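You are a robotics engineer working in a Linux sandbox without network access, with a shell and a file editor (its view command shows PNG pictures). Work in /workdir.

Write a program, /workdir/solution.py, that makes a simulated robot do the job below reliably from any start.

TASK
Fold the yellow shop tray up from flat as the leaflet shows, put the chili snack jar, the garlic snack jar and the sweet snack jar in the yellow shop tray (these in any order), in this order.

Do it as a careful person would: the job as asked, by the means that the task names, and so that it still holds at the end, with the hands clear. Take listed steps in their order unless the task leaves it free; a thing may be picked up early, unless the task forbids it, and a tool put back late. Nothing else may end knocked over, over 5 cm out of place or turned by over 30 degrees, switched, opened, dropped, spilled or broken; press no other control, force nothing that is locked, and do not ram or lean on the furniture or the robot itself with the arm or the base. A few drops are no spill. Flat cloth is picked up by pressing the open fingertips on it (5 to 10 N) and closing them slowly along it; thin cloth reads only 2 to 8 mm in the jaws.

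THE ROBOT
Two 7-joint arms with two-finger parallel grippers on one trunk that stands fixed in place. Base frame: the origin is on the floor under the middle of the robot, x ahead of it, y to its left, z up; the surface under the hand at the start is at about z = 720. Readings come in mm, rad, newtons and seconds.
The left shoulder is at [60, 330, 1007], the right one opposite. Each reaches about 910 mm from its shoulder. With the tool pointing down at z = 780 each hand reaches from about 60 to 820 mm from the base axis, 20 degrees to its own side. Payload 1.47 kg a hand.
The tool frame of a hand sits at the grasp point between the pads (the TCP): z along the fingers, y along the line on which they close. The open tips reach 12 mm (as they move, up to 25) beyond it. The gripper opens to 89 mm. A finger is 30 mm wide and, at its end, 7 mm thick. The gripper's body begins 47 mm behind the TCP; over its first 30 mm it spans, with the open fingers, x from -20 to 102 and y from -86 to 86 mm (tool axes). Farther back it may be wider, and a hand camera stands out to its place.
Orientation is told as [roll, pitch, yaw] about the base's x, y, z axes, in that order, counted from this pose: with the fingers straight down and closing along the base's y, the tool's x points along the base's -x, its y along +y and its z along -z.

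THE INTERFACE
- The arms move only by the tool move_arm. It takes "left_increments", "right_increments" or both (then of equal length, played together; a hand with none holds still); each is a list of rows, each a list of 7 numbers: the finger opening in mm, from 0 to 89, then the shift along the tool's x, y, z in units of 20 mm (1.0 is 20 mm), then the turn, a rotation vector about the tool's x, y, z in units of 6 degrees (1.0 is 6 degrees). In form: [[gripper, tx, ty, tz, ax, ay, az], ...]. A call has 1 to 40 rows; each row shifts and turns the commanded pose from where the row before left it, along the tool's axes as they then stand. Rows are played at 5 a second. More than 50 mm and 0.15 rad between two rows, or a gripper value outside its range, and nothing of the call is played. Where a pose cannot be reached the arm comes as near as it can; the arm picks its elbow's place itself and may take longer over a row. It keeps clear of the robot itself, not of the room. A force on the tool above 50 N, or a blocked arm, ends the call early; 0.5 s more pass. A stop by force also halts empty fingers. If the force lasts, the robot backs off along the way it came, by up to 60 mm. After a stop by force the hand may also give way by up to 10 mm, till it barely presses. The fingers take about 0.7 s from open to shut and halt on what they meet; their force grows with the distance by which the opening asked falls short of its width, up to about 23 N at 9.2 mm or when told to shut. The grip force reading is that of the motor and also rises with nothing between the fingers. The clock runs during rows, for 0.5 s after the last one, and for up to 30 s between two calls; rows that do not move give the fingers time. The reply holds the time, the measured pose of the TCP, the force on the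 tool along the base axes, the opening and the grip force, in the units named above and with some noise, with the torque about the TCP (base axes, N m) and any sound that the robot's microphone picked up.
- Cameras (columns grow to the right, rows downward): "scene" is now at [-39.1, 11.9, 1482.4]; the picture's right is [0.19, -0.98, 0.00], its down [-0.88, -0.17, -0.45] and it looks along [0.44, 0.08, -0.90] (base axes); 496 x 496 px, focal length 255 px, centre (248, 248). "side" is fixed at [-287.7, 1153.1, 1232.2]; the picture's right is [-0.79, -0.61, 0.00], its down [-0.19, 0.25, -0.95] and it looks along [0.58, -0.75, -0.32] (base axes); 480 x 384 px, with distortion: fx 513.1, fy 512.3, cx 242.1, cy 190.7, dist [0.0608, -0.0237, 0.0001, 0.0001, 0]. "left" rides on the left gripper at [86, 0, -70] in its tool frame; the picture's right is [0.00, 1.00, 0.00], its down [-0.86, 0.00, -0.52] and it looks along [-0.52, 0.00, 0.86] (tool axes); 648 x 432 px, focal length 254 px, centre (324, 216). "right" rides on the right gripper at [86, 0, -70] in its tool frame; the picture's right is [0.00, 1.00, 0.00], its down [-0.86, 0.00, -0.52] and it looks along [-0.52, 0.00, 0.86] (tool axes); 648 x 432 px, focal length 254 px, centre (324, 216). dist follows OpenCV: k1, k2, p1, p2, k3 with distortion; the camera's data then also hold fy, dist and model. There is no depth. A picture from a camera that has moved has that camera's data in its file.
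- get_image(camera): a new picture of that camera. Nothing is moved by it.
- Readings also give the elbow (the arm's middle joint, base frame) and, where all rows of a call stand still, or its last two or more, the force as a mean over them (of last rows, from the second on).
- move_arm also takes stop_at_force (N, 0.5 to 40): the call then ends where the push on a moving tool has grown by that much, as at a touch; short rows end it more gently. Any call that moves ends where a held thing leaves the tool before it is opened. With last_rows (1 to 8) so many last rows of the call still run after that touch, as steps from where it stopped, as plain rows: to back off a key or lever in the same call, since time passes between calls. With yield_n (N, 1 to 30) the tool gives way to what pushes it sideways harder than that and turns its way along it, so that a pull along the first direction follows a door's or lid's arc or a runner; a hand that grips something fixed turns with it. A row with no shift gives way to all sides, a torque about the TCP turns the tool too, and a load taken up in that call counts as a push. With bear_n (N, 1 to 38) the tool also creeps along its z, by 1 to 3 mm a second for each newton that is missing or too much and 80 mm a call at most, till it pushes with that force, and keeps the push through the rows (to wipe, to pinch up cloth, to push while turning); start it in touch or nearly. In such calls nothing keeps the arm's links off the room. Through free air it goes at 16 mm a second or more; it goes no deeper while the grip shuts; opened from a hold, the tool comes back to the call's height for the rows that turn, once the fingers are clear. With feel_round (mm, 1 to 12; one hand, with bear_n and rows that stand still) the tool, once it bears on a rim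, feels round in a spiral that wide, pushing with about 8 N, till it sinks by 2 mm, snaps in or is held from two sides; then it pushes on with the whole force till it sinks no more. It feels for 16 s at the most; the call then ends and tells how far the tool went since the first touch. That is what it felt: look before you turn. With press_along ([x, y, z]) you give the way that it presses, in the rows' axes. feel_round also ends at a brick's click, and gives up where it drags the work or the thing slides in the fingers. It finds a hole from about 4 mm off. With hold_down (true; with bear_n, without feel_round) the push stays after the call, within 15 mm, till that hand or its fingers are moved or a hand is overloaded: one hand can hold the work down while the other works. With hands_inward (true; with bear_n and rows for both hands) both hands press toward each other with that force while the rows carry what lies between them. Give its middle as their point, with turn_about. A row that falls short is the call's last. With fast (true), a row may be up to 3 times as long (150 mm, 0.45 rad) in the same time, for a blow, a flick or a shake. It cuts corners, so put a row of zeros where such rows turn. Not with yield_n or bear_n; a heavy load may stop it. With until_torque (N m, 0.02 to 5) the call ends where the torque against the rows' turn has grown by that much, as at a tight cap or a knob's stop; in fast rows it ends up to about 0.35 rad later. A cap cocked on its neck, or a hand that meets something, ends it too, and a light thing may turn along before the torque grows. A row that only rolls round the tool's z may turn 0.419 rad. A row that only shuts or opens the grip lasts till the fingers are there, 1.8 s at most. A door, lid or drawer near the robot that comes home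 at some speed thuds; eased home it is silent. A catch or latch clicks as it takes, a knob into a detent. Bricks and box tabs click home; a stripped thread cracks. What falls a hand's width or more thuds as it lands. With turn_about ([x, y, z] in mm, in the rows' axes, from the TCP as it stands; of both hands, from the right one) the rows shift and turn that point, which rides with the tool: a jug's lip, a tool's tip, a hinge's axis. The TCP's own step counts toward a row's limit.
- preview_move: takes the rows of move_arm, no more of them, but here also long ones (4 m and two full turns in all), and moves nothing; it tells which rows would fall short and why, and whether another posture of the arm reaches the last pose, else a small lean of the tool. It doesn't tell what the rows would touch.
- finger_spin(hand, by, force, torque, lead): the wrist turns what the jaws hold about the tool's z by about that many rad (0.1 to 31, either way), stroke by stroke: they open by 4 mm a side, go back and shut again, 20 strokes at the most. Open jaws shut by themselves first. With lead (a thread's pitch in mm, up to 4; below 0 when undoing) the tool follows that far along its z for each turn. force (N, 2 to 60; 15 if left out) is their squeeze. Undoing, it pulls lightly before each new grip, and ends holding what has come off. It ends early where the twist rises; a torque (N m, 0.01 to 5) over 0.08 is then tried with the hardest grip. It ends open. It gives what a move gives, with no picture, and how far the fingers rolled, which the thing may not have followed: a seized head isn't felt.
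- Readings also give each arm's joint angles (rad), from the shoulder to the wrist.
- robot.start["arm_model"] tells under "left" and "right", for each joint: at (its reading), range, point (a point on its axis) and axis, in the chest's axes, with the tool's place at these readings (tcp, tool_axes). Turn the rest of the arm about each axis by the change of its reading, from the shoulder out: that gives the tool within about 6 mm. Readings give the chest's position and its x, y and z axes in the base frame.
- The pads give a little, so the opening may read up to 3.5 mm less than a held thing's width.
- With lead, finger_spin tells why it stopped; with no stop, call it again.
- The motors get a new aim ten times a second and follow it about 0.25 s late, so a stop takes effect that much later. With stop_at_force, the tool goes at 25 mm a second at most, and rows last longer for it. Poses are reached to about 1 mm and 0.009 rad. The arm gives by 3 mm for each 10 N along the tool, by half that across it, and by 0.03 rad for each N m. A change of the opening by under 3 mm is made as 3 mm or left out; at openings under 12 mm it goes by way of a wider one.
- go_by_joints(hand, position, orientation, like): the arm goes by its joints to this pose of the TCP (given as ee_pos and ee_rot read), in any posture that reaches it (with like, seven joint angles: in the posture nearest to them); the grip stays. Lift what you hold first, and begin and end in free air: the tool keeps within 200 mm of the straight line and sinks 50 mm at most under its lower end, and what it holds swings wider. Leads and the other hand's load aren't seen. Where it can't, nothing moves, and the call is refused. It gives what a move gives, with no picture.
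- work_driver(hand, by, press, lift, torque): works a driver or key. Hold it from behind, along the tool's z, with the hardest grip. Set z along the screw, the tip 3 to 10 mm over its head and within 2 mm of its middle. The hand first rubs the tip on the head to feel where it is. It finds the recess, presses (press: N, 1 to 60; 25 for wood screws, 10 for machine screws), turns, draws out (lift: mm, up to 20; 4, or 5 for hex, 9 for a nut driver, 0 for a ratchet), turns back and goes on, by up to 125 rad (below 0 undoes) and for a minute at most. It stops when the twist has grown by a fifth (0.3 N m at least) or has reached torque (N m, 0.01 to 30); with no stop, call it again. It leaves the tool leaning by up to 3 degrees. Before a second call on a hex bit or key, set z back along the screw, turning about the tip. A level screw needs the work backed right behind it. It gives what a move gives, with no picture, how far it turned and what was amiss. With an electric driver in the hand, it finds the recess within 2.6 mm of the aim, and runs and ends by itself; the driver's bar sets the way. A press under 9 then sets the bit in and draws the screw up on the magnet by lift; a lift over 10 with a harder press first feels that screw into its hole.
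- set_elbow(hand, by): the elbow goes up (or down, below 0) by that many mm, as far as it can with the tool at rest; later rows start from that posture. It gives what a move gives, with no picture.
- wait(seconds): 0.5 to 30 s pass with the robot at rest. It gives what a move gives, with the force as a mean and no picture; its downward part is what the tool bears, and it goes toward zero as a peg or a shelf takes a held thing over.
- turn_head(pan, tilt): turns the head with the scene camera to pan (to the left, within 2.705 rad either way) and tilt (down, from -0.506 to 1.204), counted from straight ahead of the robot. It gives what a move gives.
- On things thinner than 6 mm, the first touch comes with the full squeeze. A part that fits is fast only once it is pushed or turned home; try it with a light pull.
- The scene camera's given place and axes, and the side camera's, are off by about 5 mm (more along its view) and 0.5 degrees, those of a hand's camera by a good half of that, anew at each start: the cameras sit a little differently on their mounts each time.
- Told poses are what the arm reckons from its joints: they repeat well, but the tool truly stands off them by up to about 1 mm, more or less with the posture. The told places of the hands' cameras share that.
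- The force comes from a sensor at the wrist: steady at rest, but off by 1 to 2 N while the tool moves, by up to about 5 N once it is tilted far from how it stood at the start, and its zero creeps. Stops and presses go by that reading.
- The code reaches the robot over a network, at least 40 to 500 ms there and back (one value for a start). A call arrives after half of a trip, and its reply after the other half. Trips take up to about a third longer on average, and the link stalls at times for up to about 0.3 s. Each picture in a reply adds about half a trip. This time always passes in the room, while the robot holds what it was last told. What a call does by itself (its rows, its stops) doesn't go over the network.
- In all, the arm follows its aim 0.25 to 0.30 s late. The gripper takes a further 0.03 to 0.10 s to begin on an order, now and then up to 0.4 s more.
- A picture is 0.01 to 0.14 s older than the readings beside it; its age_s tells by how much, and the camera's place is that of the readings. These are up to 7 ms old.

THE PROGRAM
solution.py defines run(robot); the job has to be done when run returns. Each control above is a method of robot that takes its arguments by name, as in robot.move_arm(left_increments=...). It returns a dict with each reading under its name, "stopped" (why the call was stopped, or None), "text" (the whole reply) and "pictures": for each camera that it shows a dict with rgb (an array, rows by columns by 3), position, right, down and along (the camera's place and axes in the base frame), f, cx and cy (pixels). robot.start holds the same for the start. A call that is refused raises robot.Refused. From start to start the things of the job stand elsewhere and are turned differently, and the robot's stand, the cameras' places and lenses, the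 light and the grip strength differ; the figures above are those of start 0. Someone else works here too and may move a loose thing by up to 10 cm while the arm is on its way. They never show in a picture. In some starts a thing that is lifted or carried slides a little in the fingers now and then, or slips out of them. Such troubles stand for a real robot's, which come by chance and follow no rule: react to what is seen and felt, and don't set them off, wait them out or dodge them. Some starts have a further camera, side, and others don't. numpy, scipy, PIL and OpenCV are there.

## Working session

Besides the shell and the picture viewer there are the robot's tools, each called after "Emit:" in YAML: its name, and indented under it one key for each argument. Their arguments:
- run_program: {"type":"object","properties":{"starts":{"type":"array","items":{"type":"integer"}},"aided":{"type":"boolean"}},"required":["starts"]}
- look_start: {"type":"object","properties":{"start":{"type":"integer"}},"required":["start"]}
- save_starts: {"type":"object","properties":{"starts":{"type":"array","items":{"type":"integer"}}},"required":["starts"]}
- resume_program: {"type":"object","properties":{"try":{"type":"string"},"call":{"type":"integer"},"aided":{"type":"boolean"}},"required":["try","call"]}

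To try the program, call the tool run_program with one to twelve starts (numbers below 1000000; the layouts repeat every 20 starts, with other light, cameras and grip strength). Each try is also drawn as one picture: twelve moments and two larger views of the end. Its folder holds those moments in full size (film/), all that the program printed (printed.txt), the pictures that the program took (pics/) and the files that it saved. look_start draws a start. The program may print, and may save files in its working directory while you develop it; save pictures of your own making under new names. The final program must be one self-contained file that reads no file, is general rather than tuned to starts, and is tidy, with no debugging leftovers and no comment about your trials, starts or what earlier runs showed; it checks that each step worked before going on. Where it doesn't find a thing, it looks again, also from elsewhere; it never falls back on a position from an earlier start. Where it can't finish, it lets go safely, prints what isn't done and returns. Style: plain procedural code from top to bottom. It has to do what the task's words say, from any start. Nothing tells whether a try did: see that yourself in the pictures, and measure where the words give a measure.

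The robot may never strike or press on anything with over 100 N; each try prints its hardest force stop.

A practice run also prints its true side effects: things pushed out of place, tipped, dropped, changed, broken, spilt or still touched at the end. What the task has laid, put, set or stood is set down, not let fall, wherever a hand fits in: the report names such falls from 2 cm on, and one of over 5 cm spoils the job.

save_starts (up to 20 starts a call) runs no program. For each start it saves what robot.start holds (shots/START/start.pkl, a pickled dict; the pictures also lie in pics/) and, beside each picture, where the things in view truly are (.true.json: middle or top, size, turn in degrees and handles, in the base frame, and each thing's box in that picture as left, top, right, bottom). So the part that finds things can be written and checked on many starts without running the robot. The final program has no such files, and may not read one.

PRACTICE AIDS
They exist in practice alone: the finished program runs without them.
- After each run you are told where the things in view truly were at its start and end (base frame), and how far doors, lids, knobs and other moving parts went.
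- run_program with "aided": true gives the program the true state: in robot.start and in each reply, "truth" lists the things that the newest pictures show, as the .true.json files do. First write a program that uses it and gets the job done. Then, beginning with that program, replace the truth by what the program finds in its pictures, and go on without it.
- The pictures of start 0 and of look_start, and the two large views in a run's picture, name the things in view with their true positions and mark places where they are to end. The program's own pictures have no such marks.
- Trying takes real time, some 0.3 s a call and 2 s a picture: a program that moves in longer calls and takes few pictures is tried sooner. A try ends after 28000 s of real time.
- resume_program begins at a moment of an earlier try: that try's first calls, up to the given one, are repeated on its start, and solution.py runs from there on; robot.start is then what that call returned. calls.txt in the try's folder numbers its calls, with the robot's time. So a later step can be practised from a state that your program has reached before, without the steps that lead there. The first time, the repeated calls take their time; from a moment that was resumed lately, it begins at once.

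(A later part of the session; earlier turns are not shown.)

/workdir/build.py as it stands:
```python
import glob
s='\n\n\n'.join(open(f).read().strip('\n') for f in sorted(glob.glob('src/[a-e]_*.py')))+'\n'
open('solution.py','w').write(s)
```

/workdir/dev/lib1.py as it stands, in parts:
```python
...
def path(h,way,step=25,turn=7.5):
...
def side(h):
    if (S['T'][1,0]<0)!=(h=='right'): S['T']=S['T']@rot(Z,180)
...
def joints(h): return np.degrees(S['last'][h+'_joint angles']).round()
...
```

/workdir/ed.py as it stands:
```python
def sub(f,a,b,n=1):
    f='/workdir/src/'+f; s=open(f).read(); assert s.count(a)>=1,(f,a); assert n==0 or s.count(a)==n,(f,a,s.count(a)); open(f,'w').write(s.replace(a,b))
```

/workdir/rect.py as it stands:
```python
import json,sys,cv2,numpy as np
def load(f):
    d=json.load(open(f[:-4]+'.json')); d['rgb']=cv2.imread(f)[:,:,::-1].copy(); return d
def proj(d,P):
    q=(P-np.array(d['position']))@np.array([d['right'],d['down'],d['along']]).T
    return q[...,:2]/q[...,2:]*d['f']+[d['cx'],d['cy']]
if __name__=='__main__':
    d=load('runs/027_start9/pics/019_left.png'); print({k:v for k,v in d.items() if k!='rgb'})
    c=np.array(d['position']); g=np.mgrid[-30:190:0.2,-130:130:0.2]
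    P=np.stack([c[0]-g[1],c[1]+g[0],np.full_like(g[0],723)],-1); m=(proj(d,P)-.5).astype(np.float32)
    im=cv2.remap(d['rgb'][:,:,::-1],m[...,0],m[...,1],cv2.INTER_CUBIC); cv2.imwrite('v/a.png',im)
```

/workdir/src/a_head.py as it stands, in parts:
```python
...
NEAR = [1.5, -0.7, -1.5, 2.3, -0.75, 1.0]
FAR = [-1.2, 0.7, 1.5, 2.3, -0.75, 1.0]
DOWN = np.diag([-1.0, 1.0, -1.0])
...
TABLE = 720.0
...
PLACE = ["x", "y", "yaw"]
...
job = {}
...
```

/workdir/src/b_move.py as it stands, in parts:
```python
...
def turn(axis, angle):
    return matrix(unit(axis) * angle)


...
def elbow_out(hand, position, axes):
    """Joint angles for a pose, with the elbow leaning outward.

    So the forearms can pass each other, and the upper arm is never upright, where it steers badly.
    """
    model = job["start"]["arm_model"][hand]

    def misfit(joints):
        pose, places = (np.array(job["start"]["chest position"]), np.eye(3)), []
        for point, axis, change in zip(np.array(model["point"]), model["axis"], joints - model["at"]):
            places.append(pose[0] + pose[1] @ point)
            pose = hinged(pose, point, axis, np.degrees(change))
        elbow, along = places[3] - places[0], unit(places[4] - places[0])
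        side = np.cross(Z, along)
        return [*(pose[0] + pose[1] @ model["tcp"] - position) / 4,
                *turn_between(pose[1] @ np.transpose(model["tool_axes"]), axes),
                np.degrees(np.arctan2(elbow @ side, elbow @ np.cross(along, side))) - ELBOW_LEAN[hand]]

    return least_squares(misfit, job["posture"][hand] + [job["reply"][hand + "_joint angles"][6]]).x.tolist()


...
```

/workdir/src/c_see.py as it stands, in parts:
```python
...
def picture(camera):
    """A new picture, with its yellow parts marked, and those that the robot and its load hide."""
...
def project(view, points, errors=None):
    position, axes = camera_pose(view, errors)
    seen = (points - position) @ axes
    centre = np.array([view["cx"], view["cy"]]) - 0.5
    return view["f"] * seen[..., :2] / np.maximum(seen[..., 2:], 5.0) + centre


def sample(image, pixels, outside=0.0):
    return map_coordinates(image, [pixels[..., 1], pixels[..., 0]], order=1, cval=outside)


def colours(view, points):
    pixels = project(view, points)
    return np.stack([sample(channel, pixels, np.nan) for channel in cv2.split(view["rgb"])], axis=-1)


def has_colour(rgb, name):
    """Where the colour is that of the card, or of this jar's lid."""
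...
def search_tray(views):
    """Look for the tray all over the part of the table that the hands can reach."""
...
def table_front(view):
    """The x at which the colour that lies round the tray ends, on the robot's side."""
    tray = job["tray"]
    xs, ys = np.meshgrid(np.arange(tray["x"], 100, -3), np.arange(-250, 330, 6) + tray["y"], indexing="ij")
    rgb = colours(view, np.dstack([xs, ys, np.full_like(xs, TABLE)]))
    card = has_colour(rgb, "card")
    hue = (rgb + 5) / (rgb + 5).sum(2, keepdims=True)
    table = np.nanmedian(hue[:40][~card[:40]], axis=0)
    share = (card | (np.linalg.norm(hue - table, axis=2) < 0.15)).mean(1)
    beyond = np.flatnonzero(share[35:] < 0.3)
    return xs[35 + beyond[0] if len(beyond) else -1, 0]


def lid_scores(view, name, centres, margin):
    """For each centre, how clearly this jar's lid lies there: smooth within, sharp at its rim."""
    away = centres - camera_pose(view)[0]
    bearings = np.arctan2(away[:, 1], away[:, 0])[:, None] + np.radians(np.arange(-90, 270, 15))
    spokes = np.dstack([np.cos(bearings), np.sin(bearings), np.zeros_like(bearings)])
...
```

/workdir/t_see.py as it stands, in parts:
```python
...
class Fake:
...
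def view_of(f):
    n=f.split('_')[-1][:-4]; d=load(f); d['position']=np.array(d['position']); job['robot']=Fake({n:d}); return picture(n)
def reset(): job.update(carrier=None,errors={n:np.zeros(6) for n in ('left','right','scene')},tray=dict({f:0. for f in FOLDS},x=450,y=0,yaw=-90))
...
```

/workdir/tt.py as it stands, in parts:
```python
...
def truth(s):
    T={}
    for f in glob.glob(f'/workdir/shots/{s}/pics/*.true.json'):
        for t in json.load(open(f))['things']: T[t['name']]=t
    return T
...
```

View /workdir/v/a.png

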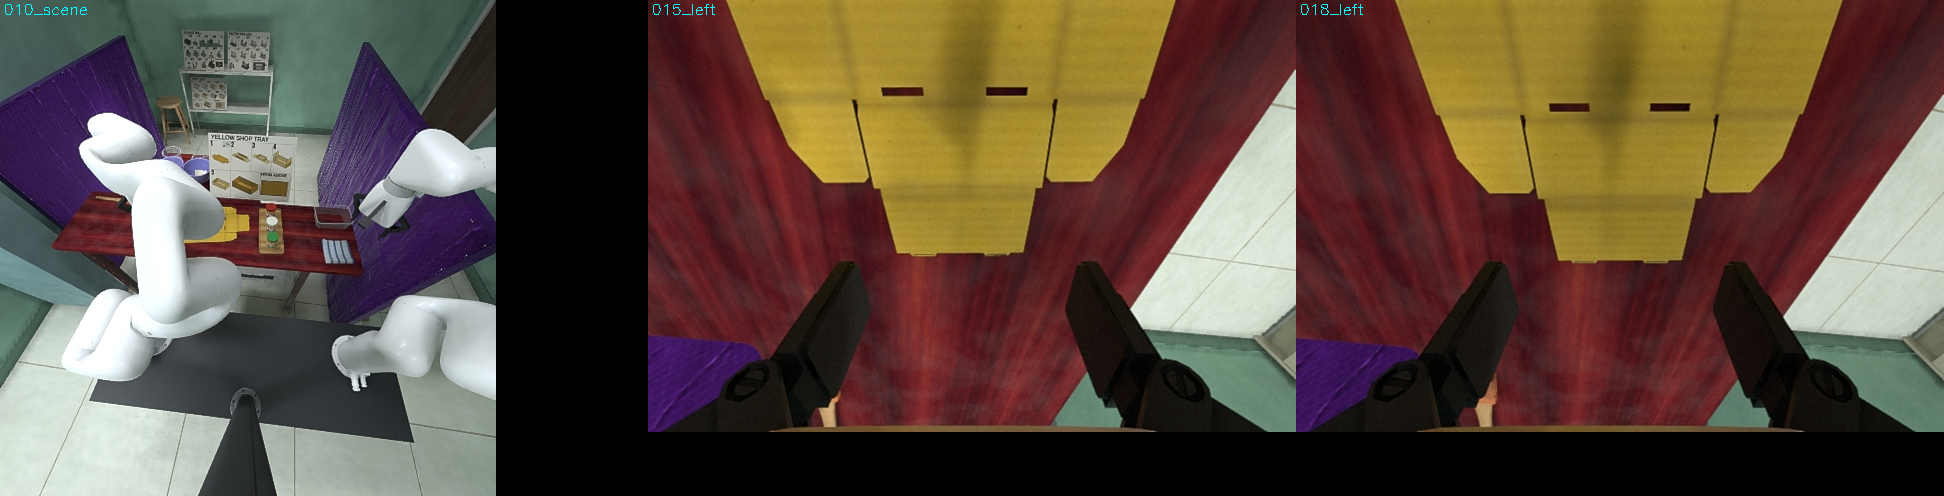

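```bash
cd /workdir; cat > /tmp/d.py <<'E'
import sys; sys.path.insert(0,'/workdir')
from t_see import *
reset(); v=view_of('runs/052_start2002/pics/010_scene.png'); t,e,q=search_tray([v]); job['tray']=t; print([round(t[k]) for k in PLACE],q,'front',table_front(v))
d=pickle.load(open('shots/2002/start.pkl','rb')); print(d['left_joint angles'],d['left_ee_pos'],d['left_ee_rot'],d['left_elbow']); print(np.array(d['arm_model']['left']['range']).T)
job.update(start=d,reply=d,posture={'left':NEAR,'right':FAR})
for P in (NEAR,FAR):
    job['posture']['left']=P; print(np.array(elbow_out('left',np.array([410,363,990.]),turn(Z,45)@DOWN)))
A=np.array([[*pickle.load(open(f,'rb'))['left_joint angles'],*pickle.load(open(f,'rb'))['right_joint angles']] for f in glob.glob('shots/*/start.pkl')]); print(A.min(0),A.max(0),sep='\n')
for f in sorted(glob.glob('shots/*/start.pkl')):
    d=pickle.load(open(f,'rb'))
    if d['left_elbow'][1]<290 or d['right_elbow'][1]>-290: print(f,d['left_elbow'],d['left_joint angles'],d['right_elbow'],d['left_ee_pos'])
E
python3 /tmp/d.py; cat runs/052_start2002/pics/010_scene.json | head -c 600; ls runs/052_start2002
```

```text
[571, 282, -82] 0.6823054011048717 front 102.79901505812586
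[1.101, 1.14, -1.908, 1.955, 1.044, 1.691, 2.18] [511.8, 420.3, 978.6] [0.0, 0.0, 0.0] [221.2, 121.0, 1145.1]
[[-3.05 -2.02 -3.05 -0.05 -3.05 -1.66 -3.05]
 [ 3.05  2.06  3.05  3.16  3.05  3.11  3.05]]
[ 1.03 -0.74 -0.89  2.34 -0.57  1.36  4.35]
[-2.11  0.74  2.25  2.34 -0.57  1.36  4.35]
[-1.47 -0.86 -1.91  1.64 -1.01  1.05 -2.92 -1.1  -0.72 -1.23  1.47 -0.74  1.09 -2.77]
[ 2.18  1.14  1.92  2.26  1.04  1.69  3.    1.79  0.73  1.53  2.25  0.01  1.5  -2.35]
shots/1000/start.pkl [79.1, 277.1, 1299.0] [-1.152, -0.258, 0.831, 2.063, 0.201, 1.262, 2.744] [209.9, -286.9, 1260.9] [476.4, 427.8, 1020.3]
shots/2002/start.pkl [221.2, 121.0, 1145.1] [1.101, 1.14, -1.908, 1.955, 1.044, 1.691, 2.18] [111.0, -297.0, 1298.0] [511.8, 420.3, 978.6]
{"position": [-30.8, 7.1, 1489.8], "right": [0.0995, -0.995, 0.0], "down": [-0.8374, -0.0837, -0.5402], "along": [0.5375, 0.0538, -0.8415], "f": 200.7, "cx": 248.0, "cy": 248.0, "age_s": 0.027}calls.txt
film
film.png
pics
printed.txt
solution.py
```

```bash
cd /workdir && grep -h '^   j' runs/04[5-9]*/trace.txt runs/05[01]*/trace.txt | sed -E 's/.* (left|right) \[.*, (-?[0-9.]+)\] dq.*/\1 \2/' | sort -k1,1 -k2,2n | awk '{if(!($1 in lo)) lo[$1]=$2; hi[$1]=$2} END{for(k in lo) print k, "q7", lo[k], hi[k]}'
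python3 - <<'E'
from ed import sub
if 'half a turn' not in open('src/b_move.py').read():
    sub('b_move.py','''    return least_squares(misfit, job["posture"][hand] + [job["reply"][hand + "_joint angles"][6]]).x.tolist()
''','''    joints = least_squares(misfit, job["posture"][hand] + [job["reply"][hand + "_joint angles"][6]]).x
    # The wrist has half a turn each way; beyond that it must unwind.
    joints[6] = (joints[6] + np.pi) % (2 * np.pi) - np.pi
    return joints.tolist()
''')
    sub('c_see.py','''    """The x at which the colour that lies round the tray ends, on the robot's side."""
    tray = job["tray"]
    xs, ys = np.meshgrid(np.arange(tray["x"], 100, -3), np.arange(-250, 330, 6) + tray["y"], indexing="ij")
    rgb = colours(view, np.dstack([xs, ys, np.full_like(xs, TABLE)]))
    card = has_colour(rgb, "card")
    hue = (rgb + 5) / (rgb + 5).sum(2, keepdims=True)
    table = np.nanmedian(hue[:40][~card[:40]], axis=0)
    share = (card | (np.linalg.norm(hue - table, axis=2) < 0.15)).mean(1)
    beyond = np.flatnonzero(share[35:] < 0.3)
    return xs[35 + beyond[0] if len(beyond) else -1, 0]
''','''    """The x at which the colour that lies round the tray ends, on the robot's side.

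    If no end is seen, the table is taken to end close by the blank.
    """
    tray = job["tray"]
    xs, ys = np.meshgrid(np.arange(tray["x"], 60, -3), np.arange(-250, 330, 6) + tray["y"], indexing="ij")
    points = np.dstack([xs, ys, np.full_like(xs, TABLE)])
    rgb = colours(view, points)
    card = has_colour(rgb, "card")
    bare = ~card & (sample(view["plain"], project(view, points), 1.0) < 0.5)
    hue = (rgb + 5) / (rgb + 5).sum(2, keepdims=True)
    table = np.nanmedian(hue[:40][bare[:40]], axis=0)
    share = (card | (np.linalg.norm(hue - table, axis=2) < 0.15)).mean(1)
    beyond = np.flatnonzero(share[35:] < 0.35 * share[:35].mean())
    return xs[35 + beyond[0], 0] if len(beyond) else tray["x"] - 140
''')
E
cat > /tmp/e.py <<'E'
import sys; sys.path.insert(0,'/workdir')
from t_see import *
reset(); v=view_of('runs/052_start2002/pics/010_scene.png'); job['tray'].update(x=571,y=282); print('front',table_front(v))
for k in range(20):
    o=[]
    for s in (k,1000+k,2000+k):
        d=pickle.load(open(f'shots/{s}/start.pkl','rb')); job['robot']=Fake(d['pictures']); c=truth(s)['yellow shop tray']['centre']; job['tray'].update(x=c[0],y=c[1]); o.append(round(table_front(picture('scene'))))
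    for r in glob.glob('runs/04[4-6]_*')+glob.glob('runs/052_*'):
        if int(r.split('start')[1])%20==k: o.append(round(table_front(view_of([f for f in sorted(glob.glob(r+'/pics/*_scene.png')) if '/000_' not in f][0]))))
    print(k,c[0],o)
E
python3 /tmp/e.py
```

```text
left q7 -2.5 2.7
right q7 -2.6 -0.9
front 364
0 414.0 [213, 222, 213, 228, 222]
1 503.0 [278, 266, 263, 272]
2 579.0 [363, 363, 363, 354, 366]
3 545.0 [317, 308, 317, 329, 329]
4 543.0 [327, 318, 312, 318]
5 481.0 [280, 268, 265, 262]
6 551.0 [314, 326, 320, 317]
7 604.0 [370, 367, 367, 367]
8 477.0 [312, 315, 333, 321]
9 486.0 [318, 321, 321, 312, 324]
10 530.0 [320, 305, 320, 320]
11 340.0 [169, 175, 175, 166, 166]
12 439.0 [268, 262, 271, 265, 271]
13 491.0 [314, 326, 311, 311]
14 514.0 [316, 316, 325, 325]
15 453.0 [267, 270, 273, 267]
16 472.0 [268, 256, 268, 265, 271]
17 554.0 [320, 311, 323, 323]
18 449.0 [215, 221, 212]
19 529.0 [319, 319, 319, 319]
```

```bash
cd /workdir && python3 build.py && python3 -c "import solution" && python3 - <<'E'
import pickle,glob
print([(f.split('/')[1],d['left_joint angles'][6]) for f in sorted(glob.glob('/workdir/shots/*/start.pkl')) for d in [pickle.load(open(f,'rb'))] if d['left_joint angles'][6]>0])
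E
```

```text
[('workdir', 2.744), ('workdir', 2.995), ('workdir', 2.18)]
```

Emit:
run_program:
  starts: [2002,1000,311,418]

```text
start 2002: the program ran to its end; ended at 600 s after 318 calls; force stops 0; side effects: none; picture: runs/053_start2002/film.png
truly, at the start (base frame, mm): yellow shop tray middle [579.0, 277.0, 721.0], turned -82.0 degrees; chili snack jar middle [660.0, -43.0, 758.0], turned -86.0 degrees; yellow shop tray inside top [583.0, 277.0, 723.0], turned -82.0 degrees; garlic snack jar middle [573.0, -49.0, 758.0], turned -86.0 degrees; sweet snack jar middle [485.0, -56.0, 758.0], turned -86.0 degrees; yellow shop tray left front ear middle [480.0, 394.0, 721.0], turned to -0.0 degrees (shut 90.0, open 0.0); yellow shop tray left wall top middle [556.0, 440.0, 721.0], turned to -0.0 degrees (shut 90.0, open 0.0); yellow shop tray left outer wall middle [560.0, 410.0, 721.0], turned to 0.0 degrees (shut 90.0, open 0.0); yellow shop tray left inner wall middle [552.0, 469.0, 721.0], turned to -0.0 degrees (shut 90.0, open 0.0); jar board middle [573.0, -49.0, 726.0], turned -86.0 degrees; yellow shop tray left back ear middle [642.0, 416.0, 721.0], turned to 0.0 degrees (shut 90.0, open 0.0); yellow shop tray front wall middle [496.0, 265.0, 721.0], turned to -0.0 degrees (shut 90.0, open 0.0); yellow shop tray back wall middle [661.0, 288.0, 721.0], turned to -0.0 degrees (shut 90.0, open 0.0); yellow shop tray right front ear middle [516.0, 137.0, 721.0], turned to 0.0 degrees (shut 90.0, open 0.0); yellow shop tray right inner wall middle [606.0, 84.0, 721.0], turned to -0.0 degrees (shut 90.0, open 0.0); yellow shop tray right wall top middle [602.0, 113.0, 721.0], turned to -0.0 degrees (shut 90.0, open 0.0)
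truly, at the end (base frame, mm): yellow shop tray middle [514.0, 302.0, 721.0], turned -86.0 degrees; chili snack jar middle [521.0, 244.0, 757.0], turned -4.0 degrees; yellow shop tray inside top [518.0, 302.0, 723.0], turned -86.0 degrees; garlic snack jar middle [517.0, 302.0, 757.0], turned -6.0 degrees; sweet snack jar middle [514.0, 361.0, 757.0], turned -6.0 degrees; dish cloth middle [481.0, -351.0, 723.0], its own corners [[544.0, -407.0, 721.0], [545.0, -400.0, 723.0], [542.0, -400.0, 724.0], [539.0, -405.0, 725.0]], 27% lying open; yellow shop tray left wall top middle [506.0, 407.0, 775.0], turned to 81.2 degrees (shut 90.0, open 0.0); yellow shop tray left front ear middle [474.0, 404.0, 747.0], turned to 89.5 degrees (shut 90.0, open 0.0); yellow shop tray left outer wall middle [506.0, 410.0, 748.0], turned to 89.5 degrees (shut 90.0, open 0.0); yellow shop tray left inner wall middle [506.0, 403.0, 750.0], turned to 97.9 degrees (shut 90.0, open 0.0); yellow shop tray left back ear middle [538.0, 409.0, 747.0], turned to 89.5 degrees (shut 90.0, open 0.0); food container middle [660.0, -340.0, 746.0], turned 94.0 degrees; yellow shop tray front wall middle [457.0, 297.0, 748.0], turned to 89.3 degrees (shut 90.0, open 0.0); yellow shop tray back wall middle [571.0, 306.0, 748.0], turned to 89.3 degrees (shut 90.0, open 0.0); pastry brush middle [695.0, 790.0, 726.0], turned -94.0 degrees; jar board middle [573.0, -49.0, 726.0], turned -86.0 degrees
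truly, parts that move: yellow shop tray left front ear turns from 90 (shut) to 0 (open) degrees: -0 at the start, -3.3 to 164.3 on the way, 89.5 at the end; yellow shop tray left wall top turns from 90 (shut) to 0 (open) degrees: -0 at the start, -0 to 99.3 on the way, 81.2 at the end; yellow shop tray left outer wall turns from 90 (shut) to 0 (open) degrees: 0 at the start, 0 to 90.5 on the way, 89.5 at the end; yellow shop tray left inner wall turns from 90 (shut) to 0 (open) degrees: -0 at the start, -0 to 100.9 on the way, 97.9 at the end; yellow shop tray left back ear turns from 90 (shut) to 0 (open) degrees: 0 at the start, -3.4 to 163.2 on the way, 89.5 at the end; yellow shop tray front wall turns from 90 (shut) to 0 (open) degrees: -0 at the start, -0 to 136.2 on the way, 89.3 at the end; yellow shop tray back wall turns from 90 (shut) to 0 (open) degrees: -0 at the start, -0 to 136.2 on the way, 89.3 at the end; yellow shop tray right front ear turns from 90 (shut) to 0 (open) degrees: 0 at the start, -3.3 to 163.7 on the way, 89.5 at the end
Done: the tray is folded and the three jars stand in it.

start 1000: the program ran to its end; ended at 615 s after 303 calls; force stops 0; side effects: none; picture: runs/053_start1000/film.png
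truly, at the start (base frame, mm): yellow shop tray middle [414.0, 271.0, 721.0], turned -118.0 degrees; chili snack jar middle [506.0, -27.0, 758.0], turned -76.0 degrees; yellow shop tray inside top [418.0, 269.0, 723.0], turned -118.0 degrees; garlic snack jar middle [421.0, -49.0, 758.0], turned -76.0 degrees; sweet snack jar middle [336.0, -70.0, 758.0], turned -76.0 degrees; shop tray leaflet middle [715.0, 73.0, 853.0], turned -90.0 degrees; jar board middle [421.0, -49.0, 726.0], turned -76.0 degrees; yellow shop tray left wall top middle [492.0, 416.0, 721.0], turned to -0.0 degrees (shut 90.0, open 0.0); yellow shop tray left inner wall middle [506.0, 442.0, 721.0], turned to -0.0 degrees (shut 90.0, open 0.0); yellow shop tray left outer wall middle [478.0, 390.0, 721.0], turned to 0.0 degrees (shut 90.0, open 0.0); yellow shop tray left front ear middle [403.0, 424.0, 721.0], turned to -0.0 degrees (shut 90.0, open 0.0); yellow shop tray left back ear middle [548.0, 347.0, 721.0], turned to 0.0 degrees (shut 90.0, open 0.0); yellow shop tray right back ear middle [425.0, 118.0, 721.0], turned to -0.0 degrees (shut 90.0, open 0.0); yellow shop tray front wall middle [341.0, 310.0, 721.0], turned to -0.0 degrees (shut 90.0, open 0.0); yellow shop tray back wall middle [488.0, 232.0, 721.0], turned to -0.0 degrees (shut 90.0, open 0.0); yellow shop tray right inner wall middle [323.0, 100.0, 721.0], turned to -0.0 degrees (shut 90.0, open 0.0)
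truly, at the end (base frame, mm): yellow shop tray middle [373.0, 306.0, 721.0], turned -86.0 degrees; chili snack jar middle [379.0, 246.0, 757.0], turned -147.0 degrees; yellow shop tray inside top [377.0, 306.0, 723.0], turned -86.0 degrees; garlic snack jar middle [375.0, 305.0, 757.0], turned 4.0 degrees; sweet snack jar middle [371.0, 365.0, 757.0], turned 3.0 degrees; food container middle [510.0, -340.0, 746.0], turned 94.0 degrees; dish cloth middle [331.0, -351.0, 723.0], its own corners [[394.0, -407.0, 721.0], [395.0, -400.0, 723.0], [392.0, -400.0, 724.0], [389.0, -405.0, 725.0]], 27% lying open; yellow shop tray left wall top middle [366.0, 411.0, 775.0], turned to 82.0 degrees (shut 90.0, open 0.0); yellow shop tray left back ear middle [398.0, 413.0, 747.0], turned to 89.5 degrees (shut 90.0, open 0.0); yellow shop tray left outer wall middle [366.0, 414.0, 748.0], turned to 89.5 degrees (shut 90.0, open 0.0); yellow shop tray left inner wall middle [366.0, 407.0, 749.0], turned to 97.1 degrees (shut 90.0, open 0.0); yellow shop tray left front ear middle [334.0, 408.0, 747.0], turned to 89.5 degrees (shut 90.0, open 0.0); pastry brush middle [545.0, 790.0, 726.0], turned -94.0 degrees; yellow shop tray back wall middle [430.0, 310.0, 748.0], turned to 89.3 degrees (shut 90.0, open 0.0); yellow shop tray front wall middle [316.0, 302.0, 748.0], turned to 89.3 degrees (shut 90.0, open 0.0); jar board middle [421.0, -49.0, 726.0], turned -76.0 degrees
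truly, parts that move: yellow shop tray left wall top turns from 90 (shut) to 0 (open) degrees: -0 at the start, -0 to 99.3 on the way, 82 at the end; yellow shop tray left inner wall turns from 90 (shut) to 0 (open) degrees: -0 at the start, -0 to 100.5 on the way, 97.1 at the end; yellow shop tray left outer wall turns from 90 (shut) to 0 (open) degrees: 0 at the start, 0 to 90.5 on the way, 89.5 at the end; yellow shop tray left front ear turns from 90 (shut) to 0 (open) degrees: -0 at the start, -1.5 to 163.8 on the way, 89.5 at the end; yellow shop tray left back ear turns from 90 (shut) to 0 (open) degrees: 0 at the start, -3.2 to 163 on the way, 89.5 at the end; yellow shop tray right back ear turns from 90 (shut) to 0 (open) degrees: -0 at the start, -3.2 to 162.9 on the way, 89.5 at the end; yellow shop tray front wall turns from 90 (shut) to 0 (open) degrees: -0 at the start, -0 to 135.1 on the way, 89.3 at the end; yellow shop tray back wall turns from 90 (shut) to 0 (open) degrees: -0 at the start, -0 to 136.1 on the way, 89.3 at the end
Done: the tray is folded and the three jars stand in it.

start 311: the program ran to its end; ended at 651 s after 295 calls; force stops 0; side effects: none; picture: runs/053_start311/film.png
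truly, at the start (base frame, mm): yellow shop tray middle [340.0, 194.0, 721.0], turned -66.0 degrees; chili snack jar middle [459.0, -94.0, 758.0], turned -75.0 degrees; yellow shop tray inside top [344.0, 196.0, 723.0], turned -66.0 degrees; garlic snack jar middle [374.0, -116.0, 758.0], turned -75.0 degrees; sweet snack jar middle [289.0, -139.0, 758.0], turned -75.0 degrees; yellow shop tray back wall middle [416.0, 228.0, 721.0], turned to -0.0 degrees (shut 90.0, open 0.0); yellow shop tray left back ear middle [362.0, 346.0, 721.0], turned to 0.0 degrees (shut 90.0, open 0.0); yellow shop tray left outer wall middle [285.0, 317.0, 721.0], turned to 0.0 degrees (shut 90.0, open 0.0); wide bowl middle [712.0, 323.0, 761.0], turned 90.0 degrees; yellow shop tray right back ear middle [468.0, 109.0, 721.0], turned to -0.0 degrees (shut 90.0, open 0.0); yellow shop tray left wall top middle [273.0, 345.0, 721.0], turned to -0.0 degrees (shut 90.0, open 0.0); pastry wrapper middle [712.0, 314.0, 730.0], its own corners [[741.0, 304.0, 732.0], [725.0, 340.0, 728.0], [686.0, 327.0, 726.0], [703.0, 284.0, 730.0]], 100% lying open; yellow shop tray left inner wall middle [261.0, 371.0, 721.0], turned to -0.0 degrees (shut 90.0, open 0.0); pastry wrapper middle [716.0, 303.0, 729.0], its own corners [[744.0, 286.0, 735.0], [737.0, 325.0, 728.0], [689.0, 319.0, 725.0], [693.0, 281.0, 729.0]], 100% lying open; pastry wrapper middle [719.0, 316.0, 730.0], its own corners [[755.0, 312.0, 734.0], [727.0, 347.0, 726.0], [685.0, 321.0, 726.0], [707.0, 284.0, 730.0]], 100% lying open; pastry wrapper middle [725.0, 299.0, 728.0], its own corners [[749.0, 283.0, 739.0], [751.0, 321.0, 726.0], [695.0, 315.0, 725.0], [704.0, 278.0, 730.0]], 100% lying open
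truly, at the end (base frame, mm): yellow shop tray middle [363.0, 218.0, 721.0], turned -88.0 degrees; chili snack jar middle [368.0, 157.0, 757.0], turned -149.0 degrees; yellow shop tray inside top [367.0, 218.0, 723.0], turned -88.0 degrees; garlic snack jar middle [367.0, 215.0, 757.0], turned -149.0 degrees; sweet snack jar middle [365.0, 274.0, 757.0], turned -149.0 degrees; food container middle [460.0, -390.0, 746.0], turned 94.0 degrees; yellow shop tray left wall top middle [360.0, 323.0, 775.0], turned to 82.7 degrees (shut 90.0, open 0.0); dish cloth middle [281.0, -401.0, 723.0], its own corners [[344.0, -457.0, 721.0], [345.0, -450.0, 723.0], [342.0, -450.0, 724.0], [339.0, -455.0, 725.0]], 27% lying open; yellow shop tray left back ear middle [392.0, 324.0, 747.0], turned to 89.5 degrees (shut 90.0, open 0.0); yellow shop tray left outer wall middle [360.0, 327.0, 748.0], turned to 89.5 degrees (shut 90.0, open 0.0); yellow shop tray left inner wall middle [360.0, 320.0, 749.0], turned to 96.4 degrees (shut 90.0, open 0.0); yellow shop tray left front ear middle [328.0, 322.0, 747.0], turned to 89.5 degrees (shut 90.0, open 0.0); pastry brush middle [495.0, 740.0, 726.0], turned -94.0 degrees; yellow shop tray back wall middle [420.0, 220.0, 748.0], turned to 89.4 degrees (shut 90.0, open 0.0); ribbed bowl middle [720.0, 479.0, 761.0], turned 90.0 degrees; yellow shop tray front wall middle [306.0, 217.0, 748.0], turned to 89.4 degrees (shut 90.0, open 0.0)
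truly, parts that move: yellow shop tray back wall turns from 90 (shut) to 0 (open) degrees: -0 at the start, -0 to 136.6 on the way, 89.4 at the end; yellow shop tray left back ear turns from 90 (shut) to 0 (open) degrees: 0 at the start, -4.1 to 161.7 on the way, 89.5 at the end; yellow shop tray left outer wall turns from 90 (shut) to 0 (open) degrees: 0 at the start, 0 to 90.5 on the way, 89.5 at the end; yellow shop tray right back ear turns from 90 (shut) to 0 (open) degrees: -0 at the start, -4.1 to 162.2 on the way, 89.5 at the end; yellow shop tray left wall top turns from 90 (shut) to 0 (open) degrees: -0 at the start, -0 to 99.2 on the way, 82.7 at the end; yellow shop tray left inner wall turns from 90 (shut) to 0 (open) degrees: -0 at the start, -0 to 100.6 on the way, 96.4 at the end; yellow shop tray left front ear turns from 90 (shut) to 0 (open) degrees: -0 at the start, -1.7 to 164.5 on the way, 89.5 at the end; yellow shop tray front wall turns from 90 (shut) to 0 (open) degrees: -0 at the start, -0 to 135.2 on the way, 89.4 at the end
Done: the tray is folded and the three jars stand in it.

start 418: the program ran to its end; ended at 707 s after 305 calls; force stops 0; side effects: none; picture: runs/053_start418/film.png
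truly, at the start (base frame, mm): yellow shop tray middle [449.0, 115.0, 721.0], turned -120.0 degrees; chili snack jar middle [505.0, -214.0, 758.0], turned -90.0 degrees; yellow shop tray inside top [452.0, 113.0, 723.0], turned -120.0 degrees; garlic snack jar middle [417.0, -214.0, 758.0], turned -90.0 degrees; sweet snack jar middle [329.0, -214.0, 758.0], turned -90.0 degrees; yellow shop tray back wall middle [521.0, 74.0, 721.0], turned to -0.0 degrees (shut 90.0, open 0.0); yellow shop tray left back ear middle [584.0, 187.0, 721.0], turned to 0.0 degrees (shut 90.0, open 0.0); yellow shop tray left outer wall middle [516.0, 232.0, 721.0], turned to 0.0 degrees (shut 90.0, open 0.0); yellow shop tray left wall top middle [531.0, 258.0, 721.0], turned to -0.0 degrees (shut 90.0, open 0.0); shop tray leaflet middle [715.0, -77.0, 853.0], turned -90.0 degrees; yellow shop tray left inner wall middle [546.0, 284.0, 721.0], turned to -0.0 degrees (shut 90.0, open 0.0); yellow shop tray right back ear middle [455.0, -38.0, 721.0], turned to -0.0 degrees (shut 90.0, open 0.0); yellow shop tray front wall middle [377.0, 157.0, 721.0], turned to -0.0 degrees (shut 90.0, open 0.0); yellow shop tray left front ear middle [443.0, 269.0, 721.0], turned to -0.0 degrees (shut 90.0, open 0.0); jar board middle [417.0, -214.0, 726.0], turned -90.0 degrees; wide bowl middle [762.0, 223.0, 761.0], turned 90.0 degrees
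truly, at the end (base frame, mm): yellow shop tray middle [370.0, 121.0, 721.0], turned -85.0 degrees; chili snack jar middle [378.0, 62.0, 757.0], turned -160.0 degrees; yellow shop tray inside top [374.0, 121.0, 723.0], turned -85.0 degrees; garlic snack jar middle [372.0, 121.0, 757.0], turned -160.0 degrees; sweet snack jar middle [367.0, 180.0, 757.0], turned -160.0 degrees; food container middle [510.0, -490.0, 746.0], turned 94.0 degrees; dish cloth middle [331.0, -501.0, 723.0], its own corners [[394.0, -557.0, 721.0], [395.0, -550.0, 723.0], [392.0, -550.0, 724.0], [389.0, -555.0, 725.0]], 27% lying open; yellow shop tray left wall top middle [361.0, 225.0, 775.0], turned to 81.7 degrees (shut 90.0, open 0.0); yellow shop tray left back ear middle [393.0, 228.0, 747.0], turned to 89.5 degrees (shut 90.0, open 0.0); yellow shop tray left outer wall middle [361.0, 229.0, 748.0], turned to 89.5 degrees (shut 90.0, open 0.0); yellow shop tray left inner wall middle [361.0, 222.0, 749.0], turned to 97.5 degrees (shut 90.0, open 0.0); yellow shop tray left front ear middle [329.0, 222.0, 747.0], turned to 89.5 degrees (shut 90.0, open 0.0); pastry brush middle [545.0, 640.0, 726.0], turned -94.0 degrees; yellow shop tray back wall middle [427.0, 126.0, 748.0], turned to 89.4 degrees (shut 90.0, open 0.0); yellow shop tray front wall middle [314.0, 116.0, 748.0], turned to 89.4 degrees (shut 90.0, open 0.0); jar board middle [417.0, -214.0, 726.0], turned -90.0 degrees
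truly, parts that move: yellow shop tray back wall turns from 90 (shut) to 0 (open) degrees: -0 at the start, -0 to 135.3 on the way, 89.4 at the end; yellow shop tray left back ear turns from 90 (shut) to 0 (open) degrees: 0 at the start, -1.9 to 162.4 on the way, 89.5 at the end; yellow shop tray left outer wall turns from 90 (shut) to 0 (open) degrees: 0 at the start, 0 to 90.5 on the way, 89.5 at the end; yellow shop tray left wall top turns from 90 (shut) to 0 (open) degrees: -0 at the start, -0 to 99.2 on the way, 81.7 at the end; yellow shop tray left inner wall turns from 90 (shut) to 0 (open) degrees: -0 at the start, -0 to 100.5 on the way, 97.5 at the end; yellow shop tray right back ear turns from 90 (shut) to 0 (open) degrees: -0 at the start, -1.9 to 162.2 on the way, 89.5 at the end; yellow shop tray front wall turns from 90 (shut) to 0 (open) degrees: -0 at the start, -0 to 135.4 on the way, 89.4 at the end; yellow shop tray left front ear turns from 90 (shut) to 0 (open) degrees: -0 at the start, -1.9 to 162 on the way, 89.5 at the end
Done: the tray is folded and the three jars stand in it.
```

Emit:
run_program:
  starts: [5103,6204,7306,8408,9515,10610,11713,12817,13919,14001]

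```text
start 5103: the program ran to its end; ended at 601 s after 326 calls; force stops 0; side effects: none; picture: runs/054_start5103/film.png
truly, at the start (base frame, mm): yellow shop tray middle [545.0, 148.0, 721.0], turned -103.0 degrees; chili snack jar middle [602.0, -210.0, 758.0], turned -81.0 degrees; yellow shop tray inside top [549.0, 148.0, 723.0], turned -103.0 degrees; garlic snack jar middle [516.0, -224.0, 758.0], turned -81.0 degrees; sweet snack jar middle [429.0, -239.0, 758.0], turned -81.0 degrees; yellow shop tray front wall middle [464.0, 167.0, 721.0], turned to -0.0 degrees (shut 90.0, open 0.0); jar board middle [516.0, -224.0, 726.0], turned -81.0 degrees; yellow shop tray right front ear middle [437.0, 40.0, 721.0], turned to 0.0 degrees (shut 90.0, open 0.0); yellow shop tray left front ear middle [494.0, 293.0, 721.0], turned to -0.0 degrees (shut 90.0, open 0.0); yellow shop tray right inner wall middle [503.0, -41.0, 721.0], turned to -0.0 degrees (shut 90.0, open 0.0); yellow shop tray right outer wall middle [516.0, 17.0, 721.0], turned to 0.0 degrees (shut 90.0, open 0.0); yellow shop tray left outer wall middle [575.0, 280.0, 721.0], turned to 0.0 degrees (shut 90.0, open 0.0); yellow shop tray right wall top middle [509.0, -12.0, 721.0], turned to -0.0 degrees (shut 90.0, open 0.0); yellow shop tray back wall middle [626.0, 130.0, 721.0], turned to -0.0 degrees (shut 90.0, open 0.0); yellow shop tray left wall top middle [582.0, 309.0, 721.0], turned to -0.0 degrees (shut 90.0, open 0.0); yellow shop tray right back ear middle [597.0, 4.0, 721.0], turned to -0.0 degrees (shut 90.0, open 0.0)
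truly, at the end (base frame, mm): yellow shop tray middle [468.0, 117.0, 721.0], turned -87.0 degrees; chili snack jar middle [474.0, 56.0, 757.0], turned -152.0 degrees; yellow shop tray inside top [472.0, 117.0, 723.0], turned -87.0 degrees; garlic snack jar middle [472.0, 115.0, 757.0], turned -152.0 degrees; sweet snack jar middle [468.0, 173.0, 757.0], turned -153.0 degrees; dish cloth middle [431.0, -501.0, 723.0], its own corners [[494.0, -557.0, 721.0], [495.0, -550.0, 723.0], [492.0, -550.0, 724.0], [489.0, -555.0, 725.0]], 27% lying open; yellow shop tray left wall top middle [462.0, 222.0, 775.0], turned to 84.0 degrees (shut 90.0, open 0.0); yellow shop tray left outer wall middle [462.0, 225.0, 748.0], turned to 89.5 degrees (shut 90.0, open 0.0); yellow shop tray left front ear middle [430.0, 220.0, 747.0], turned to 89.5 degrees (shut 90.0, open 0.0); yellow shop tray left inner wall middle [463.0, 218.0, 749.0], turned to 95.2 degrees (shut 90.0, open 0.0); yellow shop tray left back ear middle [494.0, 224.0, 747.0], turned to 89.5 degrees (shut 90.0, open 0.0); food container middle [610.0, -490.0, 746.0], turned 94.0 degrees; yellow shop tray front wall middle [412.0, 114.0, 748.0], turned to 89.4 degrees (shut 90.0, open 0.0); yellow shop tray back wall middle [525.0, 120.0, 748.0], turned to 89.4 degrees (shut 90.0, open 0.0); pastry brush middle [645.0, 640.0, 726.0], turned -94.0 degrees; jar board middle [516.0, -224.0, 726.0], turned -81.0 degrees
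truly, parts that move: yellow shop tray front wall turns from 90 (shut) to 0 (open) degrees: -0 at the start, -0 to 136.1 on the way, 89.4 at the end; yellow shop tray right front ear turns from 90 (shut) to 0 (open) degrees: 0 at the start, -3.1 to 165.7 on the way, 89.5 at the end; yellow shop tray left front ear turns from 90 (shut) to 0 (open) degrees: -0 at the start, -3.1 to 164.4 on the way, 89.5 at the end; yellow shop tray right inner wall turns from 90 (shut) to 0 (open) degrees: -0 at the start, -0 to 99.7 on the way, 96.9 at the end; yellow shop tray right outer wall turns from 90 (shut) to 0 (open) degrees: 0 at the start, 0 to 90.5 on the way, 89.5 at the end; yellow shop tray left outer wall turns from 90 (shut) to 0 (open) degrees: 0 at the start, 0 to 90.5 on the way, 89.5 at the end; yellow shop tray right wall top turns from 90 (shut) to 0 (open) degrees: -0 at the start, -0 to 99.2 on the way, 82.2 at the end; yellow shop tray back wall turns from 90 (shut) to 0 (open) degrees: -0 at the start, -0 to 135.7 on the way, 89.4 at the end
Done: the tray is folded and the three jars stand in it.

start 6204: the program ran to its end; ended at 573 s after 303 calls; force stops 0; side effects: none; picture: runs/054_start6204/film.png
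truly, at the start (base frame, mm): yellow shop tray middle [543.0, 186.0, 721.0], turned -77.0 degrees; chili snack jar middle [603.0, -140.0, 758.0], turned -90.0 degrees; yellow shop tray inside top [547.0, 187.0, 723.0], turned -77.0 degrees; garlic snack jar middle [515.0, -140.0, 758.0], turned -90.0 degrees; sweet snack jar middle [427.0, -140.0, 758.0], turned -90.0 degrees; jar board middle [515.0, -140.0, 726.0], turned -90.0 degrees; yellow shop tray left front ear middle [434.0, 293.0, 721.0], turned to -0.0 degrees (shut 90.0, open 0.0); yellow shop tray left outer wall middle [512.0, 317.0, 721.0], turned to 0.0 degrees (shut 90.0, open 0.0); yellow shop tray right inner wall middle [588.0, -3.0, 721.0], turned to -0.0 degrees (shut 90.0, open 0.0); yellow shop tray front wall middle [462.0, 167.0, 721.0], turned to -0.0 degrees (shut 90.0, open 0.0); yellow shop tray left wall top middle [505.0, 346.0, 721.0], turned to -0.0 degrees (shut 90.0, open 0.0); yellow shop tray left inner wall middle [498.0, 375.0, 721.0], turned to -0.0 degrees (shut 90.0, open 0.0); yellow shop tray right wall top middle [581.0, 25.0, 721.0], turned to -0.0 degrees (shut 90.0, open 0.0); food container middle [610.0, -440.0, 746.0], turned 94.0 degrees; yellow shop tray right front ear middle [494.0, 41.0, 721.0], turned to 0.0 degrees (shut 90.0, open 0.0); shop tray leaflet middle [794.0, -33.0, 853.0], turned -90.0 degrees
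truly, at the end (base frame, mm): yellow shop tray middle [473.0, 209.0, 721.0], turned -85.0 degrees; chili snack jar middle [480.0, 149.0, 757.0], turned -160.0 degrees; yellow shop tray inside top [477.0, 209.0, 723.0], turned -85.0 degrees; garlic snack jar middle [475.0, 211.0, 757.0], turned -160.0 degrees; sweet snack jar middle [471.0, 269.0, 757.0], turned -10.0 degrees; dish cloth middle [431.0, -451.0, 723.0], its own corners [[494.0, -507.0, 721.0], [495.0, -500.0, 723.0], [492.0, -500.0, 724.0], [489.0, -505.0, 725.0]], 27% lying open; yellow shop tray left wall top middle [465.0, 314.0, 775.0], turned to 83.3 degrees (shut 90.0, open 0.0); yellow shop tray left outer wall middle [465.0, 317.0, 748.0], turned to 89.5 degrees (shut 90.0, open 0.0); yellow shop tray left front ear middle [433.0, 311.0, 747.0], turned to 89.5 degrees (shut 90.0, open 0.0); yellow shop tray left inner wall middle [465.0, 310.0, 749.0], turned to 95.9 degrees (shut 90.0, open 0.0); yellow shop tray left back ear middle [497.0, 316.0, 747.0], turned to 89.5 degrees (shut 90.0, open 0.0); food container middle [610.0, -440.0, 746.0], turned 94.0 degrees; yellow shop tray front wall middle [417.0, 204.0, 748.0], turned to 89.4 degrees (shut 90.0, open 0.0); pastry brush middle [645.0, 690.0, 726.0], turned -94.0 degrees; yellow shop tray back wall middle [530.0, 214.0, 748.0], turned to 89.4 degrees (shut 90.0, open 0.0); jar board middle [515.0, -140.0, 726.0], turned -90.0 degrees
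truly, parts that move: yellow shop tray left front ear turns from 90 (shut) to 0 (open) degrees: -0 at the start, -1.5 to 163.9 on the way, 89.5 at the end; yellow shop tray left outer wall turns from 90 (shut) to 0 (open) degrees: 0 at the start, 0 to 90.5 on the way, 89.5 at the end; yellow shop tray right inner wall turns from 90 (shut) to 0 (open) degrees: -0 at the start, -0 to 99.8 on the way, 98.1 at the end; yellow shop tray front wall turns from 90 (shut) to 0 (open) degrees: -0 at the start, -0 to 135.1 on the way, 89.4 at the end; yellow shop tray left wall top turns from 90 (shut) to 0 (open) degrees: -0 at the start, -0 to 99.3 on the way, 83.3 at the end; yellow shop tray left inner wall turns from 90 (shut) to 0 (open) degrees: -0 at the start, -0 to 101.1 on the way, 95.9 at the end; yellow shop tray right wall top turns from 90 (shut) to 0 (open) degrees: -0 at the start, -0 to 99.4 on the way, 81 at the end; yellow shop tray right front ear turns from 90 (shut) to 0 (open) degrees: 0 at the start, -1.5 to 162.9 on the way, 89.5 at the end
Done: the tray is folded and the three jars stand in it.

start 7306: the program ran to its end; ended at 656 s after 304 calls; force stops 0; side effects: none; picture: runs/054_start7306/film.png
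truly, at the start (base frame, mm): yellow shop tray middle [551.0, 169.0, 721.0], turned -62.0 degrees; chili snack jar middle [604.0, -146.0, 758.0], turned -77.0 degrees; yellow shop tray inside top [554.0, 170.0, 723.0], turned -62.0 degrees; garlic snack jar middle [519.0, -166.0, 758.0], turned -77.0 degrees; sweet snack jar middle [433.0, -185.0, 758.0], turned -77.0 degrees; yellow shop tray left outer wall middle [488.0, 288.0, 721.0], turned to 0.0 degrees (shut 90.0, open 0.0); yellow shop tray left front ear middle [418.0, 245.0, 721.0], turned to -0.0 degrees (shut 90.0, open 0.0); yellow shop tray left wall top middle [474.0, 314.0, 721.0], turned to -0.0 degrees (shut 90.0, open 0.0); yellow shop tray left inner wall middle [460.0, 340.0, 721.0], turned to -0.0 degrees (shut 90.0, open 0.0); yellow shop tray left back ear middle [563.0, 321.0, 721.0], turned to 0.0 degrees (shut 90.0, open 0.0); yellow shop tray front wall middle [477.0, 130.0, 721.0], turned to -0.0 degrees (shut 90.0, open 0.0); yellow shop tray back wall middle [624.0, 207.0, 721.0], turned to -0.0 degrees (shut 90.0, open 0.0); jar board middle [519.0, -166.0, 726.0], turned -77.0 degrees; yellow shop tray right front ear middle [539.0, 16.0, 721.0], turned to 0.0 degrees (shut 90.0, open 0.0); yellow shop tray right outer wall middle [614.0, 49.0, 721.0], turned to 0.0 degrees (shut 90.0, open 0.0); yellow shop tray right back ear middle [684.0, 92.0, 721.0], turned to 0.0 degrees (shut 90.0, open 0.0)
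truly, at the end (base frame, mm): yellow shop tray middle [466.0, 169.0, 721.0], turned -85.0 degrees; chili snack jar middle [473.0, 108.0, 757.0], turned -147.0 degrees; yellow shop tray inside top [470.0, 170.0, 723.0], turned -85.0 degrees; garlic snack jar middle [469.0, 168.0, 757.0], turned -147.0 degrees; sweet snack jar middle [463.0, 226.0, 757.0], turned -147.0 degrees; dish cloth middle [431.0, -451.0, 723.0], its own corners [[494.0, -507.0, 721.0], [495.0, -500.0, 723.0], [492.0, -500.0, 724.0], [489.0, -505.0, 725.0]], 27% lying open; yellow shop tray left wall top middle [456.0, 274.0, 775.0], turned to 82.1 degrees (shut 90.0, open 0.0); yellow shop tray left outer wall middle [456.0, 277.0, 748.0], turned to 89.5 degrees (shut 90.0, open 0.0); yellow shop tray left front ear middle [424.0, 271.0, 747.0], turned to 89.5 degrees (shut 90.0, open 0.0); yellow shop tray left inner wall middle [457.0, 270.0, 749.0], turned to 97.0 degrees (shut 90.0, open 0.0); yellow shop tray left back ear middle [488.0, 277.0, 747.0], turned to 89.5 degrees (shut 90.0, open 0.0); food container middle [610.0, -440.0, 746.0], turned 94.0 degrees; yellow shop tray front wall middle [410.0, 164.0, 748.0], turned to 89.4 degrees (shut 90.0, open 0.0); yellow shop tray back wall middle [523.0, 175.0, 748.0], turned to 89.4 degrees (shut 90.0, open 0.0); pastry brush middle [645.0, 690.0, 726.0], turned -94.0 degrees; jar board middle [519.0, -166.0, 726.0], turned -77.0 degrees
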